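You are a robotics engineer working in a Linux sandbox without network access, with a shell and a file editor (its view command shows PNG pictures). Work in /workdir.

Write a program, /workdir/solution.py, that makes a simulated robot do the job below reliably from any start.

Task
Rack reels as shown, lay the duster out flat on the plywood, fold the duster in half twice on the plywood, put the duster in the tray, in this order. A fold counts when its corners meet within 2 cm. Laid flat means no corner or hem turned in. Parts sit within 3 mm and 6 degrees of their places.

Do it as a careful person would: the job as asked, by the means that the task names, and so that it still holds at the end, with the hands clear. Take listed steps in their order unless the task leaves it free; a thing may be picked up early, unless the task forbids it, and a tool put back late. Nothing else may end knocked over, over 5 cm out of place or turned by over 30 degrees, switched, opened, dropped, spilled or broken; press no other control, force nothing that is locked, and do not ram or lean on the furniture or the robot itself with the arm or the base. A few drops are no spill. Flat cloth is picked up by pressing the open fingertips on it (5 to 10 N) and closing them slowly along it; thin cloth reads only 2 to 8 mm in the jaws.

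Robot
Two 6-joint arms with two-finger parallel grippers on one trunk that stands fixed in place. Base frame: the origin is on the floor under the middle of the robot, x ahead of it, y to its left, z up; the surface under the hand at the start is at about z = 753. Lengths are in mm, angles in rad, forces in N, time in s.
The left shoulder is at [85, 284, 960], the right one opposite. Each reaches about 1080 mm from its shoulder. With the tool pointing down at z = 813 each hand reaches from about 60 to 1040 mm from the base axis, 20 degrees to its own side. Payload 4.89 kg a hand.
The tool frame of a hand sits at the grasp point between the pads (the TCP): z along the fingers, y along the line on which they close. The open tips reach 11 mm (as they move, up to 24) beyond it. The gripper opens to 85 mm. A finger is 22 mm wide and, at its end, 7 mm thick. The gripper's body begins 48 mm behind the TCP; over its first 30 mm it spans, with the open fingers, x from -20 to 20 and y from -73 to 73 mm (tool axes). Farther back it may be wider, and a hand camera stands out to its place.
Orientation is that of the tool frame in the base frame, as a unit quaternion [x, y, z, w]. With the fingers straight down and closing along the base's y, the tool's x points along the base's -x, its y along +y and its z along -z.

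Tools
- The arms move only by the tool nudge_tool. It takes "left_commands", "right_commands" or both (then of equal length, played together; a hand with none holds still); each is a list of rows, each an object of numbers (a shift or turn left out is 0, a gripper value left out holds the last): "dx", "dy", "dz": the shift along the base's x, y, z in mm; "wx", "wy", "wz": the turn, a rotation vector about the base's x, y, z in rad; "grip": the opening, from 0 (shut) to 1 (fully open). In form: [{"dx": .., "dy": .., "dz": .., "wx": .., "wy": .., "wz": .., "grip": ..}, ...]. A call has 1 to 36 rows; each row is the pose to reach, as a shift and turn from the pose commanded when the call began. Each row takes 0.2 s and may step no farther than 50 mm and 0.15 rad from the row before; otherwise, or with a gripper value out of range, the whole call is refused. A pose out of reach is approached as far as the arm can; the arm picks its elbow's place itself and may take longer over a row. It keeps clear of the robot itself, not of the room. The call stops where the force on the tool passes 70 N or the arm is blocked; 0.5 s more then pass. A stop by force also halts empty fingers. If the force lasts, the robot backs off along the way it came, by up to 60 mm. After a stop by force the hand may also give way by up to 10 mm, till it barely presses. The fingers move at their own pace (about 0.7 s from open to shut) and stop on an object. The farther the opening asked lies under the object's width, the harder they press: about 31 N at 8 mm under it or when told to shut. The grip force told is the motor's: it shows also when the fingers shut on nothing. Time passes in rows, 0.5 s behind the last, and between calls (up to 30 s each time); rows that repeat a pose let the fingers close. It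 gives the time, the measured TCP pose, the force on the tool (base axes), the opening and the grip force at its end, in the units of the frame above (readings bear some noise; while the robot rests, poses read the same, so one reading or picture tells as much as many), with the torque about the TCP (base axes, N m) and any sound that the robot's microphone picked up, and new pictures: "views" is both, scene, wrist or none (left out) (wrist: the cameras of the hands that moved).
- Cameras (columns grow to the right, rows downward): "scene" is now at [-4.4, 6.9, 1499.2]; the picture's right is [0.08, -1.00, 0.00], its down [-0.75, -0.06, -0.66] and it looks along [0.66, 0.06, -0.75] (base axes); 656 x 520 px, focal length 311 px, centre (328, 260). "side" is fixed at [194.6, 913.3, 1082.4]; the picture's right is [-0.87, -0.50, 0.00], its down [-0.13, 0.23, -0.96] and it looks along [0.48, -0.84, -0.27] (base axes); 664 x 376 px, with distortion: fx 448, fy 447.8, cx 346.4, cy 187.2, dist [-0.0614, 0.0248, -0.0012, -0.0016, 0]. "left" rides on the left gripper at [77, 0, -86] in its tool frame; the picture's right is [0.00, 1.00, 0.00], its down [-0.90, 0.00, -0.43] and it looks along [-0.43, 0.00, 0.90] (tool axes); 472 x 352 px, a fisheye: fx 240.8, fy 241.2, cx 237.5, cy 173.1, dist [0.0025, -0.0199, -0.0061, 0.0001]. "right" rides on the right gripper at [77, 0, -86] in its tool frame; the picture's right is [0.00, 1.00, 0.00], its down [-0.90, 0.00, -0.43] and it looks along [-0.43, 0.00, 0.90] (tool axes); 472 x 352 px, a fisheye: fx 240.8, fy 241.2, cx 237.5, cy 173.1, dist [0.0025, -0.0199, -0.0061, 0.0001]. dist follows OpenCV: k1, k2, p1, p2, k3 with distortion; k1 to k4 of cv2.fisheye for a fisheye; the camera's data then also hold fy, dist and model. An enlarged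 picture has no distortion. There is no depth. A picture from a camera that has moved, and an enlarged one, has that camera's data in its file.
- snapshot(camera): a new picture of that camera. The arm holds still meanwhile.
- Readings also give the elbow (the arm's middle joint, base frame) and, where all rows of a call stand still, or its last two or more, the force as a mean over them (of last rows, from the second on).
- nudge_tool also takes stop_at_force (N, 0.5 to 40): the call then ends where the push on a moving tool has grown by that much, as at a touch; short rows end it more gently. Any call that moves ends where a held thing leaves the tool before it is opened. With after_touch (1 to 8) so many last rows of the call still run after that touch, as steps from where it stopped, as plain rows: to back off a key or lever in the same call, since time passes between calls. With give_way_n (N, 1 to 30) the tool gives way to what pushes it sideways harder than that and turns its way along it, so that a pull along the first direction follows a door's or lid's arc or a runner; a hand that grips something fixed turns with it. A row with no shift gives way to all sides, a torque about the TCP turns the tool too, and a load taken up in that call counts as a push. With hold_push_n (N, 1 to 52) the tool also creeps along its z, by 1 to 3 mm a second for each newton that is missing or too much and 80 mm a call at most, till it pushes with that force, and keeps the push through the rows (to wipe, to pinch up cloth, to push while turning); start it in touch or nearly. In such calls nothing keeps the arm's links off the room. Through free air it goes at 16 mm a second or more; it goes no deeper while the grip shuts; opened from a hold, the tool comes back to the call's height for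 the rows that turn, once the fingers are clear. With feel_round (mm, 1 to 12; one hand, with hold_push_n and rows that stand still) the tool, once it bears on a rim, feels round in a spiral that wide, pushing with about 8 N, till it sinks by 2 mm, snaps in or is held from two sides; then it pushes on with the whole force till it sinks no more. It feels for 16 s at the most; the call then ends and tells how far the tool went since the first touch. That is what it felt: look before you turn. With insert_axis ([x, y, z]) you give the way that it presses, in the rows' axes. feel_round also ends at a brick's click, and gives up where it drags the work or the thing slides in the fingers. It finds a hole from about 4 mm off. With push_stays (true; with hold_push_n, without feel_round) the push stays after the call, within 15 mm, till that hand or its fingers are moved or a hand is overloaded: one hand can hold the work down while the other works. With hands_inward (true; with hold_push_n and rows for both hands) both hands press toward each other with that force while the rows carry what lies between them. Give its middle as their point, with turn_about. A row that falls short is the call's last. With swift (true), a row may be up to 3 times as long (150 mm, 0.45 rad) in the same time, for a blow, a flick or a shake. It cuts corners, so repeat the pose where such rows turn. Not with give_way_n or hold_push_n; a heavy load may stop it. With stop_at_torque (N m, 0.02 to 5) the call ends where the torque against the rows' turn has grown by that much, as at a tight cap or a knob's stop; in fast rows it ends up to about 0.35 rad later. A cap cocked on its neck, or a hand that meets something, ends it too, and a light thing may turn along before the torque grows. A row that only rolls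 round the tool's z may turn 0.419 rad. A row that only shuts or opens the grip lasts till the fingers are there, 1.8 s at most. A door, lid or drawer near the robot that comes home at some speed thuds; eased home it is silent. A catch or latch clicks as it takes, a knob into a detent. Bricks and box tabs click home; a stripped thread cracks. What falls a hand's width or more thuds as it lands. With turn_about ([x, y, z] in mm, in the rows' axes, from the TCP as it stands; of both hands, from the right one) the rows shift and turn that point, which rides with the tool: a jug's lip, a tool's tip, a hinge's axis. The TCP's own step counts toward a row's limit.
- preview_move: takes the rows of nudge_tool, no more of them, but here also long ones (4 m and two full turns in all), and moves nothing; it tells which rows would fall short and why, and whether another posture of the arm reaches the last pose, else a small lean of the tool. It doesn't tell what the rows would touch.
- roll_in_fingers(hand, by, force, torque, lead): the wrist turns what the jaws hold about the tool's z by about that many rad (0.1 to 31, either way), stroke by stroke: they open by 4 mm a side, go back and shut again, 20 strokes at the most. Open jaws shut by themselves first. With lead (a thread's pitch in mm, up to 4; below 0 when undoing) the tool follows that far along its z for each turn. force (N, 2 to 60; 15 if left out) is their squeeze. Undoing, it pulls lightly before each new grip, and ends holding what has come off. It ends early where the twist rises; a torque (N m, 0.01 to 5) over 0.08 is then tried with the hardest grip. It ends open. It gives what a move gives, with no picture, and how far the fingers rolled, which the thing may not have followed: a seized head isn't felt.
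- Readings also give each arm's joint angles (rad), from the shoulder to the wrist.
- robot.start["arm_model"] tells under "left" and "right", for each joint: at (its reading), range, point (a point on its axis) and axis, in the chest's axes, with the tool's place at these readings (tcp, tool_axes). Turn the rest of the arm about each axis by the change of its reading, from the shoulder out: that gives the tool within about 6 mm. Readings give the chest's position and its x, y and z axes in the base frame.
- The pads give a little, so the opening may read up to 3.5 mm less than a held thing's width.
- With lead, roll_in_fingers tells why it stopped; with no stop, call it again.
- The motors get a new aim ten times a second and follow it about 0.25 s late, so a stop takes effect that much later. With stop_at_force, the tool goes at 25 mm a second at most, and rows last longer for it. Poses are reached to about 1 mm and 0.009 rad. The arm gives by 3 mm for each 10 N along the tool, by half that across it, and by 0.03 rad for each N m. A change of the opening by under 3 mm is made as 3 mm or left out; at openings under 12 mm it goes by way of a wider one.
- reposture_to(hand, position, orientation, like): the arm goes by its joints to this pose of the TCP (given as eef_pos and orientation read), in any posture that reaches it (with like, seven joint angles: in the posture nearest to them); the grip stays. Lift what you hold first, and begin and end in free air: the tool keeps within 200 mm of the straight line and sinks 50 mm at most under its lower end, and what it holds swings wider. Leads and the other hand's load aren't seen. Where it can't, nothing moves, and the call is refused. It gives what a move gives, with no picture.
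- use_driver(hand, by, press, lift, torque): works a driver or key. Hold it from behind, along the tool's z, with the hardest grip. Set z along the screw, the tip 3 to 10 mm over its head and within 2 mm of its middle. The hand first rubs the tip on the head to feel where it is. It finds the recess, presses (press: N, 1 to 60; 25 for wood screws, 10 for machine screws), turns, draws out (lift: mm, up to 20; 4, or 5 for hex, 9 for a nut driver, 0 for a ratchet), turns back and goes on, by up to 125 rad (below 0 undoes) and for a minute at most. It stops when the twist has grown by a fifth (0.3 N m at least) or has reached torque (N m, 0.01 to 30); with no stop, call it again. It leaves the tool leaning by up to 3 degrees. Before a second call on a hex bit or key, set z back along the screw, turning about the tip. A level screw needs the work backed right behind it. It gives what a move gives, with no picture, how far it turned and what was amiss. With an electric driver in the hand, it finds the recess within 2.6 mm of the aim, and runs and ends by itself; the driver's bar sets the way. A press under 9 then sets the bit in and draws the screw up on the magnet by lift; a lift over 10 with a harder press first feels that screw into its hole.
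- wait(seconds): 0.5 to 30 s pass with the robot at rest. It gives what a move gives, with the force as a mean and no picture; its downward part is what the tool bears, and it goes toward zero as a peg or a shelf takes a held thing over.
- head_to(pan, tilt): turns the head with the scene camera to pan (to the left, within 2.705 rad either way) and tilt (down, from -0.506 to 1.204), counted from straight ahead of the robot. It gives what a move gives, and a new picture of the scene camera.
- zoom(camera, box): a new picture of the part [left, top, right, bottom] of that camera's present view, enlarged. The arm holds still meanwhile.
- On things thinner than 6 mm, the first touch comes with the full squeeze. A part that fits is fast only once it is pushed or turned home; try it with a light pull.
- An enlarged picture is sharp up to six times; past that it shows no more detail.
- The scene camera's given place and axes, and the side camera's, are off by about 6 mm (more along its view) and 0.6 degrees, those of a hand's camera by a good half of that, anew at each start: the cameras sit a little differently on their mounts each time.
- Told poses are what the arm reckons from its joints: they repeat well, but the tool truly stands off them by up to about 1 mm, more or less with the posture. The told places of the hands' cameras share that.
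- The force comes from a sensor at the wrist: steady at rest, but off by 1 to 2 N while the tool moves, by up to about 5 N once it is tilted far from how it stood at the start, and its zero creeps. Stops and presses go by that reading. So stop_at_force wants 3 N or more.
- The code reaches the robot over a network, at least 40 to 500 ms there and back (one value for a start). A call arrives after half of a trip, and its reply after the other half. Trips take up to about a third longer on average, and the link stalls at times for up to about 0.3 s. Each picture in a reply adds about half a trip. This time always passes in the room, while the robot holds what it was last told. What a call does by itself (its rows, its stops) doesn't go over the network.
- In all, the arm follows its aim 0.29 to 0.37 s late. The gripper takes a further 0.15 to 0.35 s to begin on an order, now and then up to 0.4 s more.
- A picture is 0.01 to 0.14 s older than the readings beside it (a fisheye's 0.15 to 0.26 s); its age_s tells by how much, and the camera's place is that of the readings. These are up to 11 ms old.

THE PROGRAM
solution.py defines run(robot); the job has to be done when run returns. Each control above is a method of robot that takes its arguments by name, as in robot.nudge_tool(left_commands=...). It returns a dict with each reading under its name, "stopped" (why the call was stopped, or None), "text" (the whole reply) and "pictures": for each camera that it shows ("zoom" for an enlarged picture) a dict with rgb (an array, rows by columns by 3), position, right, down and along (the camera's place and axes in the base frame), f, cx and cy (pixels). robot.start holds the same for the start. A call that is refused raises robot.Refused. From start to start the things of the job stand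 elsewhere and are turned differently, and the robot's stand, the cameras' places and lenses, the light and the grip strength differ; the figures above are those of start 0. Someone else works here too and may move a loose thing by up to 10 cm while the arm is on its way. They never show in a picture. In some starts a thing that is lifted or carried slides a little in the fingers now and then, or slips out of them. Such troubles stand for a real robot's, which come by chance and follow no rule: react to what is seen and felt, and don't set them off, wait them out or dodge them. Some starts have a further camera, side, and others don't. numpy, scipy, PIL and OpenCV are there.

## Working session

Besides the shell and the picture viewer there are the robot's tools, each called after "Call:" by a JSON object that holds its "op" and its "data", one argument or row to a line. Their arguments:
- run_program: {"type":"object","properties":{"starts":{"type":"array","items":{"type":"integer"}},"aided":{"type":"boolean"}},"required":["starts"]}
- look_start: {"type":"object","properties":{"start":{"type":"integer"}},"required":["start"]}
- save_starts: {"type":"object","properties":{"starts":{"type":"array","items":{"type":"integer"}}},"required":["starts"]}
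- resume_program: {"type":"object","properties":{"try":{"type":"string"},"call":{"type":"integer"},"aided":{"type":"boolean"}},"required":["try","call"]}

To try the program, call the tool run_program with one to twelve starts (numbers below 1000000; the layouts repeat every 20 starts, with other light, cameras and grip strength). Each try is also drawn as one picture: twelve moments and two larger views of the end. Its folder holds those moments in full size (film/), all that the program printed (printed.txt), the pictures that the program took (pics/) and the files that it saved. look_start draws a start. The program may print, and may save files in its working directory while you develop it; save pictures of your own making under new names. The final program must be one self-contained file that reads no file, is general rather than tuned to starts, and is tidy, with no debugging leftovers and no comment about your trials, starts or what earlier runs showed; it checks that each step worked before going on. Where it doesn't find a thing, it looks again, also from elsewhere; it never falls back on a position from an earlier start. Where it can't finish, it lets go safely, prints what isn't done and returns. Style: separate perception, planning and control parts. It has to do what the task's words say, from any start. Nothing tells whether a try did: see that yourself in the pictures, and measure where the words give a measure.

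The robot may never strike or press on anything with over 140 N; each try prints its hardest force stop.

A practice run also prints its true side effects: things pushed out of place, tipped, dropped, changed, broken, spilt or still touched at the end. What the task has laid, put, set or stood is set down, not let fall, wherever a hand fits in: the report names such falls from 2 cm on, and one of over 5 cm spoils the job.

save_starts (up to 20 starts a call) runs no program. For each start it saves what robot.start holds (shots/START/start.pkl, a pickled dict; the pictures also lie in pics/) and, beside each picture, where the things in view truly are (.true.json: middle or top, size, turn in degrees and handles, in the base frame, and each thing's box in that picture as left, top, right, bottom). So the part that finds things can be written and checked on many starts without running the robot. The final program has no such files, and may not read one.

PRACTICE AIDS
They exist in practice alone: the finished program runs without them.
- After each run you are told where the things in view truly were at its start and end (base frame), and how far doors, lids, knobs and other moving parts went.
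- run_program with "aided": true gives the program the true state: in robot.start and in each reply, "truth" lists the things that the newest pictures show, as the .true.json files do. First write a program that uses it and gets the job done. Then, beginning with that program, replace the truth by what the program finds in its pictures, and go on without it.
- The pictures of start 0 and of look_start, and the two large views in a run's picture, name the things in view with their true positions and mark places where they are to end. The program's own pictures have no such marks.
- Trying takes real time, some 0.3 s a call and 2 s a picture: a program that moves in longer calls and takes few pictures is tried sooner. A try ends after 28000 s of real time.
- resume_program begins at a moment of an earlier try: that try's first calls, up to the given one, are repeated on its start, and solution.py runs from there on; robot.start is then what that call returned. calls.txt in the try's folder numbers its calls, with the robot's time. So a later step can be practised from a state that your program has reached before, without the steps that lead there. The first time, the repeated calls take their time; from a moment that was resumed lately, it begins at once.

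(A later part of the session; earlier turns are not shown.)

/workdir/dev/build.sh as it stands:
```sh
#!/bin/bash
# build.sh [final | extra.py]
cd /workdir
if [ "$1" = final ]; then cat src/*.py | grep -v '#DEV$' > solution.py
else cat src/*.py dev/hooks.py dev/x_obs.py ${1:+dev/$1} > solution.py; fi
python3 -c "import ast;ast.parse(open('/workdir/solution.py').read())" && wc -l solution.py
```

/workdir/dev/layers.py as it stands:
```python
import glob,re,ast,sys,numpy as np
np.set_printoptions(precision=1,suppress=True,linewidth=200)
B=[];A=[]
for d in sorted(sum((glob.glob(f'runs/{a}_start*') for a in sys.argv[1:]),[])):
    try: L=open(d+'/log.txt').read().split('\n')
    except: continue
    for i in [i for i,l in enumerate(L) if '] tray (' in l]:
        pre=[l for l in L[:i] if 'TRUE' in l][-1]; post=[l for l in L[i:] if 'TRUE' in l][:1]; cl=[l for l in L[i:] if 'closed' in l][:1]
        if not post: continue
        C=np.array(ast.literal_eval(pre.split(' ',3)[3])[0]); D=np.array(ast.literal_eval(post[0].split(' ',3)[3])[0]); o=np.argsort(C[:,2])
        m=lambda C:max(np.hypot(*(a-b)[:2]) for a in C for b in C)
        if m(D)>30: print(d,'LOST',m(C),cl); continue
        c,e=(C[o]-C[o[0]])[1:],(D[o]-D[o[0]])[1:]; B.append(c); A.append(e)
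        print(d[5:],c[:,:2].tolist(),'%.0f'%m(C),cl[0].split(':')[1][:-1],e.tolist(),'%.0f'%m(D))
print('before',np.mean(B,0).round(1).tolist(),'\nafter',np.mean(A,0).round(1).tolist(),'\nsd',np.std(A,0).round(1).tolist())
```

```bash
cd /workdir && python3 dev/layers.py 075; python3 dev/pk.py 075; grep -h "look 4" runs/075_*/log.txt | cut -c1-150
```

```text
075_start70 [[0, -5], [-3, -9], [-2, 2]] 11  9.7 [[7, -19, 0], [6, -20, 9], [3, -8, 14]] 21
075_start71 [[0, -5], [-7, -7], [-2, 4]] 12  8.9 [[0, -14, 0], [-6, -13, 9], [-5, -3, 16]] 14
075_start72 [[-3, -3], [-5, -5], [0, 6]] 12  9.0 [[-2, -9, 5], [-7, -10, 14], [-4, 0, 19]] 12
075_start73 [[3, -7], [-5, -3], [1, 4]] 11  8.4 [[3, -19, 0], [-4, -14, 7], [-4, -6, 15]] 19
075_start74 [[1, -7], [-3, -7], [0, 3]] 10  9.1 [[-9, -16, 0], [-13, -14, 7], [-14, -4, 16]] 19
runs/075_start75 LOST 13.341664064126334 ["[136.1] closed {'right': 9.9}"]
075_start75 [[-4, -5], [-7, -7], [-1, 6]] 14  9.9 [[1, -9, 4], [0, -10, 10], [3, 2, 20]] 12
075_start76 [[0, -7], [-6, -9], [0, 2]] 13  9.6 [[3, -12, 2], [2, -12, 9], [3, -3, 17]] 12
075_start77 [[1, -3], [-6, -6], [-2, 5]] 12  9.7 [[2, -15, 0], [-4, -14, 8], [-5, -3, 15]] 15
075_start78 [[0, -6], [-3, -11], [1, -3]] 11  8.8 [[2, -11, 3], [1, -18, 13], [2, -8, 17]] 18
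075_start79 [[-1, -2], [-5, -5], [-3, 8]] 13  9.2 [[1, -13, 4], [-5, -15, 14], [-5, -2, 16]] 16
before [[-0.3, -5.0, 5.7], [-5.0, -6.9, 12.1], [-0.8, 3.7, 17.7]] 
after [[0.8, -13.7, 1.8], [-3.0, -14.0, 10.0], [-2.6, -3.5, 16.5]] 
sd [[3.9, 3.4, 1.9], [5.1, 3.0, 2.6], [5.2, 3.0, 1.7]]
075_start73    gap 8.4 gf 36 | z 776.8>781.7 F 7>8 | along [-34, -37, -40, -31] across [-1, -8, 0, 1] z [6, 11, 17, 23] 11>19
075_start78    gap 8.8 gf 39 | z 776.5>781.7 F 6>6 | along [-29, -33, -39, -31] across [8, 3, 2, 5] z [6, 12, 21, 24] 11>18
075_start71    gap 8.9 gf 38 | z 776.4>782.7 F 6>5 | along [-30, -33, -40, -28] across [-1, -4, -1, 4] z [6, 12, 17, 23] 12>14
075_start72    gap 9.0 gf 28 | z 777.5>782.2 F 6>6 | along [-29, -33, -36, -25] across [1, 1, 1, 5] z [6, 12, 20, 24] 12>12
075_start74    gap 9.1 gf 22 | z 776.9>781.7 F 5>7 | along [-33, -37, -40, -31] across [1, -4, -2, 3] z [6, 11, 17, 23] 10>19
075_start79    gap 9.2 gf 23 | z 777.1>782.7 F 6>6 | along [-31, -33, -38, -27] across [0, 0, 0, 8] z [6, 12, 20, 24] 13>16
075_start76    gap 9.6 gf 35 | z 776.8>782.1 F 6>6 | along [-30, -35, -40, -28] across [3, -2, 0, 4] z [6, 11, 17, 23] 13>12
075_start70    gap 9.7 gf 28 | z 776.8>782.6 F 7>6 | along [-31, -35, -40, -31] across [5, 2, 1, 8] z [6, 12, 18, 24] 11>21
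075_start77    gap 9.7 gf 22 | z 776.9>782.5 F 7>5 | along [-31, -32, -39, -29] across [2, -1, 2, 7] z [6, 12, 17, 23] 12>15
075_start75    gap 9.9 gf 21 | z 777.8>782.0 F 6>6 | along [-27, -33, -37, -23] across [-1, -2, -1, 3] z [6, 12, 17, 26] 14>12
075_start75    gap 9.9 gf 21 | z 777.8>782.6 F 6>6 | along [-29, -35, -37, -26] across [2, 1, 0, 7] z [6, 12, 20, 24] 13>102
[152.3] look 4 area 0.260 sides [163.4 152.3 147.5 150.2] diag [217.4 216. ] [[549, -179], [550, -342], [702, -333], [699, -186]] True
[146.0] look 4 area 0.258 sides [159.8 153.7 146.9 148.9] diag [213.9 216.8] [[549, -321], [549, -481], [702, -470], [698, -324]] True
[175.8] look 4 area 0.266 sides [161.6 157.6 149.2 151.8] diag [218.1 220.2] [[402, -365], [386, -525], [544, -530], [553, -381]] True
[162.4] look 4 area 0.265 sides [160.1 157.5 148.4 153.5] diag [218.3 219.6] [[548, -182], [543, -342], [701, -338], [701, -190]] True
[150.5] look 4 area 0.247 sides [158.1 150.2 142.1 148. ] diag [210.3 212.5] [[490, -181], [488, -339], [638, -331], [638, -189]] True
[151.5] look 4 area 0.297 sides [196.6 146.9 147.7 151.1] diag [236.4 215.9] [[559, -233], [524, -426], [670, -441], [696, -295]] False
[450.3] look 4 area 0.255 sides [158.3 155.9 143.9 144.8] diag [213.2 212.7] [[535, -278], [533, -436], [688, -425], [679, -282]] True
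[152.2] look 4 area 0.260 sides [157.  155.4 146.2 150.8] diag [215.1 215.6] [[458, -377], [464, -534], [619, -521], [609, -375]] True
[167.7] look 4 area 0.255 sides [159.4 153.3 146.4 148.8] diag [213.5 216.1] [[543, -326], [534, -485], [687, -483], [691, -337]] True
[143.3] look 4 area 0.264 sides [161.7 155.  148.9 151. ] diag [217.2 218.6] [[455, -329], [445, -491], [600, -491], [606, -342]] True
[164.1] look 4 area 0.258 sides [160.4 154.3 148.1 149.5] diag [215.3 217.6] [[474, -230], [475, -391], [629, -380], [623, -232]] True
```

```bash
cd /workdir && cp dev/src_v5/*.py src/ && dev/build.sh final; cmp solution.py dev/final_v5.py && echo same; wc -l solution.py
```

```text
1569 solution.py
same
1569 solution.py
```

```bash
cd /workdir && sed -n 1,420p solution.py
```

```text
"""Rack the reels, lay the duster out flat, fold it twice and put it in the tray.

The file has four parts: perception (pictures to places), planning (places to hand poses),
control (hand poses to robot calls) and the job, which runs the steps and checks each one.
Lengths are in mm, angles in rad, places in the robot's base frame.
"""
import itertools
from dataclasses import dataclass, field, replace

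import cv2
import numpy as np
from scipy import ndimage
from scipy.optimize import least_squares
from scipy.spatial.transform import Rotation

# The bench and the things on it.
PLYWOOD_Z = 753.0
TABLE_Z = 750.0
TABLE_COLOUR = (1.095, 1.0, 0.855)  # red, green and blue as shares of green
PLYWOOD_SIZE = (436.0, 416.0)
TRAY_FLOOR_Z = 754.0
TRAY_RIM_Z = 780.0
TRAY_SIDE = 226.0
COLOURS = ("red", "green", "blue")
WIRE_TINTS = (0.9, 0.36, 0.4)  # how far wire of each colour stands out where it is most vivid, at the least
REEL_SIZES = ("large", "medium", "small")  # the order in which the leaflet stacks them
REEL_RADII = (27.0, 22.0, 17.0)
REEL_HEIGHT = 24.0
HUB_RADIUS = 6.0
RIM_INSET = 0.85  # from a reel's outside to the middle of its bright rim
DISC_RADIUS = 32.0
DISC_Z = 759.0
PEG_PITCH = 76.0
PEG_TOP_Z = 840.0
DUSTER_SIDE = 312.0
HEAP, FLAT, HALVED, QUARTERED, STOWED = range(5)  # the duster's stages

UP = np.array([0.0, 0.0, 1.0])


def at(xy, z):
    """The point above xy at height z."""
    return np.array([xy[0], xy[1], z], float)


def unit(vector):
    return np.asarray(vector, float) / max(np.linalg.norm(vector), 1e-9)


def heading(angle):
    return np.array([np.cos(angle), np.sin(angle)])


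def bearing(vector):
    return float(np.arctan2(vector[1], vector[0]))


def left_of(vector):
    return np.array([-vector[1], vector[0]])


def wrap(angle, period=2 * np.pi):
    return (angle + period / 2) % period - period / 2


def distance(a, b):
    """The level distance between two places."""
    return float(np.hypot(a[0] - b[0], a[1] - b[1]))


def crossing(line, other):
    """Where two level lines meet; each is a point and a direction."""
    return line[0] + line[1] * np.linalg.solve(np.column_stack([line[1], -other[1]]), other[0] - line[0])[0]


def refine(misses, first, steps, tolerance, loss="cauchy"):
    """The values near `first` that make the misses least, and the misses left; `steps` are usual changes."""
    first, steps = np.asarray(first, float), np.asarray(steps, float)
    fit = least_squares(lambda change: misses(first + change * steps), np.zeros(len(first)), loss=loss,
                        f_scale=tolerance, max_nfev=60)
    return first + fit.x * steps, fit.fun


# ======================================================================================
# Perception: cameras
# ======================================================================================

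class View:
    """A picture with its camera. `mend` is a shift and a turn of the camera, in its own axes."""

    def __init__(self, picture, mend=np.zeros(6)):
        self.picture = picture
        self.rgb = picture["rgb"]
        told = np.column_stack([picture["right"], picture["down"], picture["along"]])
        self.position = np.asarray(picture["position"], float) + told @ mend[:3]
        self.axes = told @ Rotation.from_rotvec(mend[3:]).as_matrix()
        self.focal = np.array([picture["f"], picture.get("fy", picture["f"])])
        self.centre = np.array([picture["cx"], picture["cy"]])
        self.fisheye = picture["dist"] if picture.get("model") == "fisheye" else None

    def project(self, points):
        local = (np.asarray(points, float) - self.position) @ self.axes
        if self.fisheye is None:
            return local[..., :2] / np.maximum(local[..., 2:], 1e-3) * self.focal + self.centre
        off_axis = np.maximum(np.linalg.norm(local[..., :2], axis=-1, keepdims=True), 1e-9)
        angle = np.minimum(np.arctan2(off_axis, local[..., 2:]), 1.4)
        bent = angle * (1 + sum(k * angle ** (2 * i + 2) for i, k in enumerate(self.fisheye)))
        return local[..., :2] / off_axis * bent * self.focal + self.centre

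    def on_plane(self, pixels, point, normal=UP):
        """Where the rays through these pixels of an undistorted picture meet a plane."""
        flat = (np.asarray(pixels, float) - self.centre) / self.focal
        rays = np.concatenate([flat, np.ones_like(flat[..., :1])], axis=-1) @ self.axes.T
        reach = ((point - self.position) @ normal) / (rays @ normal)
        return self.position + rays * reach[..., None]

    def sample(self, points):
        """The colours at a 2-D array of points; black where the picture does not reach."""
        pixels = (self.project(points) - 0.5).astype(np.float32)
        return cv2.remap(self.rgb.astype(np.float32), pixels, None, cv2.INTER_LINEAR)


class PlanView:
    """A view redrawn as seen from straight above, true to scale at height z."""

    def __init__(self, view, centre, half, z, cell=1.0):
        self.corner = np.asarray(centre[:2], float) + half
        self.cell = cell
        count = int(2 * half / cell) + 1
        places = self.place(np.stack(np.meshgrid(np.arange(count), np.arange(count)), axis=-1))
        self.rgb = view.sample(np.dstack([places, np.full((count, count), z)]))
        self.seen = self.rgb.max(axis=2) > 0

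    def place(self, cells):
        return self.corner - np.asarray(cells, float)[..., ::-1] * self.cell

    def cells(self, places):
        return (self.corner - np.asarray(places, float)[..., :2])[..., ::-1] / self.cell

    def read(self, image, places):
        cells = self.cells(places)
        return ndimage.map_coordinates(image, [cells[..., 1], cells[..., 0]], order=1)

    def ring_mean(self, image, inner, outer):
        """The mean of the image over a ring round each cell."""
        reach = int(np.ceil(outer / self.cell)) + 1
        radius = np.hypot(*np.mgrid[-reach:reach + 1, -reach:reach + 1]) * self.cell
        kernel = np.clip(np.minimum(radius - inner, outer - radius) / self.cell + 0.5, 0, 1)
        return cv2.filter2D(image, -1, (kernel / kernel.sum()).astype(np.float32))

    def peaks(self, score, least, apart):
        """The places of the score's local maxima, best first."""
        size = int(2 * apart / self.cell) + 1
        rows, columns = np.nonzero((score >= ndimage.maximum_filter(score, size)) & (score > least))
        order = np.argsort(-score[rows, columns])
        return self.place(np.column_stack([columns, rows])[order])


@dataclass
class Patch:
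    """A coloured patch, as the least rectangle round it."""
    middle: np.ndarray
    sides: np.ndarray
    yaw: float  # the bearing of the first side
    centre: np.ndarray  # of the least circle round it, which stays true if a side is hidden


def find_patches(plan, mask):
    """The patches of a mask, largest first."""
    labels, count = ndimage.label(mask)
    cells = sorted((np.argwhere(labels == label)[:, ::-1] for label in range(1, count + 1)), key=len, reverse=True)
    patches = []
    for places in (plan.place(patch).astype(np.float32) for patch in cells):
        (middle, sides, angle), (centre, _) = cv2.minAreaRect(places), cv2.minEnclosingCircle(places)
        patches.append(Patch(np.array(middle), np.array(sides), np.radians(angle), np.array(centre)))
    return patches


def largest_patch(mask):
    labels, count = ndimage.label(mask)
    return labels == np.argmax(np.bincount(labels[mask], minlength=2)) if count else mask


def closed(mask, radius):
    """The mask with its narrow slits filled, such as the sheen on a fold leaves."""
    if not mask.any():
        return mask
    return mask | (ndimage.distance_transform_edt(ndimage.distance_transform_edt(~mask) <= radius) > radius + 0.5)


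def colour_gains(view):
    """The gains that undo a camera's colour cast, from a view that shows mostly the bare table."""
    rgb = view.rgb.reshape(-1, 3) + 1.0
    return TABLE_COLOUR / np.median(rgb / rgb[:, 1:2], axis=0)


def calibrate(sightings):
    """The mend of a hand camera that makes its sightings of the same circles agree.

    Each sighting is (view, name of the circle, the circle as it was found, its true radius).
    """
    places = {name: circle.centre[:2] for _, name, circle, _ in sightings}
    cross = np.array([[1, 0, 0], [0, 1, 0], [-1, 0, 0], [0, -1, 0]])
    marks = [view.project(circle.centre + cross * circle.radius) for view, _, circle, _ in sightings]
    spread = np.array([4.0, 4.0, 8.0, 0.007, 0.007, 0.007])

    def misses(values):
        found = dict(zip(places, values[6:].reshape(-1, 2)))
        mended = {view: View(view.picture, values[:6] * spread) for view in {s[0] for s in sightings}}
        errors = [values[:6]]
        for (view, name, circle, radius), pixels in zip(sightings, marks):
            points = mended[view].on_plane(pixels, circle.centre)[:, :2]
            middle = points.mean(axis=0)
            size = np.linalg.norm(points - middle, axis=1).mean()
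            errors += [(middle - found[name]) / 0.6, [(size - radius) / 0.25]]
        return np.concatenate(errors)

    first = np.concatenate([np.zeros(6), *places.values()])
    return refine(misses, first, np.ones(len(first)), 1.0, "soft_l1")[0][:6] * spread


# ======================================================================================
# Perception: reels and rack
# ======================================================================================

@dataclass
class Circle:
    centre: np.ndarray
    radius: float
    share: float  # how much of its outline was seen


@dataclass
class Reel:
    colour: int
    size: int
    spokes: float  # the bearing of one of its four spokes
    rim: Circle
    normal: np.ndarray = field(default_factory=UP.copy)

    @property
    def top(self):
        return self.rim.centre

    @property
    def radius(self):
        return REEL_RADII[self.size]


@dataclass
class Rack:
    middle: np.ndarray
    axis: float  # the bearing from the blue peg to the red one
    levels: list  # how many reels each peg carries

    def peg(self, colour):
        return self.middle + heading(self.axis) * PEG_PITCH * (1 - colour)


def reel_name(colour, size):
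    return f"{REEL_SIZES[size]} {COLOURS[colour]} reel"


def tint(rgb, colour):
    """How far one colour channel stands out over the other two."""
    others = np.delete(rgb, colour, axis=-1).max(axis=-1)
    return (rgb[..., colour] - others) / (rgb.mean(axis=-1) + 15)


def whiteness(rgb):
    return rgb.min(axis=-1)


def circle_points(centre, radii, normal=UP, count=72):
    """Points round a centre, as an array of angles by radii; the first angle is along x."""
    first = unit(np.array([1.0, 0, 0]) - normal * normal[0])
    angles = np.arange(count) * 2 * np.pi / count
    ways = np.outer(np.cos(angles), first) + np.outer(np.sin(angles), np.cross(normal, first))
    return centre + ways[:, None, :] * np.asarray(radii, float)[None, :, None]


def rim_ridge(rgb):
    """How much each place along a ray looks like the middle of a reel's bright rim."""
    level = ndimage.gaussian_filter1d(whiteness(rgb), 2.0, axis=1)
    inside, outside = np.roll(level, 9, axis=1), np.roll(level, -9, axis=1)
    return (level - np.maximum((inside + outside) / 2, inside)) / (level.max(axis=1)[:, None] + 15)


def rim_edge(rgb):
    """How much each place along a ray looks like the inner edge of a rim that is seen from close by."""
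    level = ndimage.gaussian_filter1d(whiteness(rgb), 1.0, axis=1)
    return (np.roll(level, -2, axis=1) - np.roll(level, 2, axis=1)) / (level.max(axis=1)[:, None] + 15)


def disc_edge(rgb, colour):
    """How much each place along a ray looks like the edge of a coloured disc."""
    level = ndimage.gaussian_filter1d(tint(rgb, colour), 2.0, axis=1)
    return 1.7 * (np.roll(level, 5, axis=1) - np.roll(level, -5, axis=1))


def trace_circle(view, centre, radius, feature, reach, normal=UP):
    """The points near a circle where rays from its middle meet the feature."""
    points = circle_points(centre, radius + np.arange(-reach - 2.5, reach + 2.6, 0.25), normal)
    rgb = view.sample(points)
    response = feature(rgb)
    rays, best = np.arange(len(points)), response[:, 10:-10].argmax(axis=1) + 10
    return points[rays, best][(response[rays, best] > 0.07) & (rgb.max(axis=2).min(axis=1) > 0)]


def fit_circle(view, centre, radius, feature, reach):
    """The level circle of about this radius near `centre`."""
    circle = Circle(np.array(centre, float), radius, 0.0)
    for width in (reach, 2.0):
        points = trace_circle(view, circle.centre, circle.radius, feature, width)[:, :2]
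        if len(points) < 12:
            return Circle(circle.centre, radius, 0.0)
        grid = np.arange(-width, width + 0.1, 0.5)
        trials = circle.centre[:2] + np.stack(np.meshgrid(grid, grid), axis=-1).reshape(-1, 2)
        off = np.linalg.norm(points - trials[:, None], axis=2) - circle.radius
        first = trials[np.exp(-(off / 1.2) ** 2).sum(axis=1).argmax()]
        fit = least_squares(lambda v: np.linalg.norm(points - v[:2], axis=1) - v[2] * radius, [*first, 1.0],
                            bounds=([-np.inf, -np.inf, 0.92], [np.inf, np.inf, 1.08]), loss="cauchy", f_scale=0.4)
        circle = Circle(at(fit.x, centre[2]), fit.x[2] * radius, np.sum(np.abs(fit.fun) < 0.9) / 72)
    return circle


def read_face(view, top, radius, normal=UP):
    """The colour of a reel's face, how strong it is, the spokes' bearing and how clear they are."""
    rgb = view.sample(circle_points(top, np.linspace(HUB_RADIUS + 3, radius - 4, 8), normal, 240))
    tints = [np.median(tint(rgb, colour)) for colour in range(3)]
    quarter = np.median(whiteness(rgb).reshape(4, 60, -1), axis=0).mean(axis=1)  # a peg may hide one spoke
    wave = np.fft.rfft(quarter)
    crest = np.fft.rfft(np.maximum(quarter - (quarter.max() + quarter.min()) / 2, 0))
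    return int(np.argmax(tints)), max(tints), -np.angle(crest[1]) / 4, abs(wave[1]) / (abs(wave[0]) + 1)


def rim_score(plan, radius):
    """How much each cell looks like the middle of a reel of this radius."""
    level = whiteness(plan.rgb)
    rings = [plan.ring_mean(level, r - 0.6, r + 0.6) for r in radius - RIM_INSET + np.arange(-4, 5)]
    return np.max([(rim - np.maximum((inside + outside) / 2, inside)) / (rim + 15)
                   for inside, rim, outside in zip(rings, rings[3:], rings[6:])], axis=0)


def disc_score(plan, colour):
    """How much each cell looks like the middle of one of the rack's discs."""
    level = np.clip(tint(plan.rgb, colour), -0.1, 0.4)
    return (plan.ring_mean(level, DISC_RADIUS - 4, DISC_RADIUS - 1)
            - plan.ring_mean(level, DISC_RADIUS + 1, DISC_RADIUS + 3))


def read_reel(view, top, size, reach=2.5):
    """The upright reel of this size with its face near `top`, or None."""
    rim = fit_circle(view, top, REEL_RADII[size] - RIM_INSET, rim_ridge, reach)
    colour, strength, spokes, clear = read_face(view, rim.centre, rim.radius + RIM_INSET)
    return Reel(colour, size, spokes, rim) if rim.share > 0.6 and strength > 0.12 and clear > 0.08 else None


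def find_reels(view, centre, half):
    """The reels that stand upright on the table."""
    plan = PlanView(view, centre, half, TABLE_Z + REEL_HEIGHT)
    coloured = np.max([plan.ring_mean(tint(plan.rgb, c), 8, 14) for c in range(3)], axis=0) > 0.1
    found = [read_reel(view, at(place, TABLE_Z + REEL_HEIGHT), size)
             for size, radius in enumerate(REEL_RADII)
             for place in plan.peaks(rim_score(plan, radius) * coloured, 0.12, 12)[:20]]
    reels = []
    for reel in sorted(filter(None, found), key=lambda r: -r.rim.share):
        if all(distance(reel.top, other.top) > 25 for other in reels):
            reels.append(reel)
    return reels


def find_wire(view, centre, half, colour, known):
    """The patches that can be a reel of this colour, however it lies; the known posts are left out."""
    plan = PlanView(view, centre, half, TABLE_Z + REEL_HEIGHT)
    level = tint(plan.rgb, colour) / WIRE_TINTS[colour]
    for *place, radius, top in known:
        ends = np.concatenate([circle_points(at(place, z), [radius + 3])
                               for z in (max(top - REEL_HEIGHT, TABLE_Z), top)])
        cells = plan.cells(view.on_plane(view.project(ends), UP * (TABLE_Z + REEL_HEIGHT)))
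        cv2.fillConvexPoly(level, cv2.convexHull(cells.round().astype(np.int32)), 0)
    mask = closed(ndimage.binary_opening(level > 0.45), 6)
    vivid = ndimage.binary_opening(level > 1)  # the reels printed on the leaflet are duller
    patches = find_patches(plan, ndimage.binary_propagation(vivid, mask=mask))
    return [patch for patch in patches if patch.sides.min() > 14 and 24 < patch.sides.max() < 100]


def stack_top(level):
    """The height of what lies uppermost on a peg that carries `level` reels."""
    return DISC_Z + REEL_HEIGHT * level


def read_peg(view, place, colour, levels=(3, 2, 1, 0), reach=4.0):
    """The middle of a peg near `place` and the number of reels on it, or None."""
    for level in levels:
        if level == 0:
            disc = fit_circle(view, at(place, DISC_Z), DISC_RADIUS, lambda rgb: disc_edge(rgb, colour), reach)
            return (disc.centre[:2], 0) if disc.share > 0.55 else None
        reel = read_reel(view, at(place, stack_top(level)), level - 1, reach)
        if reel and reel.colour == colour:
            return reel.top[:2], level
    return None


def find_rack(view, centre, half):
    """The rack, known by a red, a green and a blue disc or stack in a row; or None."""
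    pegs = [[], [], []]
    for level in range(4):
        plan = PlanView(view, centre, half, stack_top(level))
        rims = rim_score(plan, REEL_RADII[level - 1]) if level else None
        for colour in range(3):
            if level:
                places = plan.peaks(rims * (plan.ring_mean(tint(plan.rgb, colour), 8, 14) > 0.1), 0.12, 12)
            else:
                places = plan.peaks(disc_score(plan, colour), 0.04, 12)
            pegs[colour] += filter(None, (read_peg(view, place, colour, [level]) for place in places[:5]))
    racks = []
    for row in itertools.product(*pegs):
        red, green, blue = places = np.array([place for place, _ in row])
        misfit = distance((red + blue) / 2, green) / 2.5 + abs(distance(red, blue) / PEG_PITCH - 2) / 0.12
```

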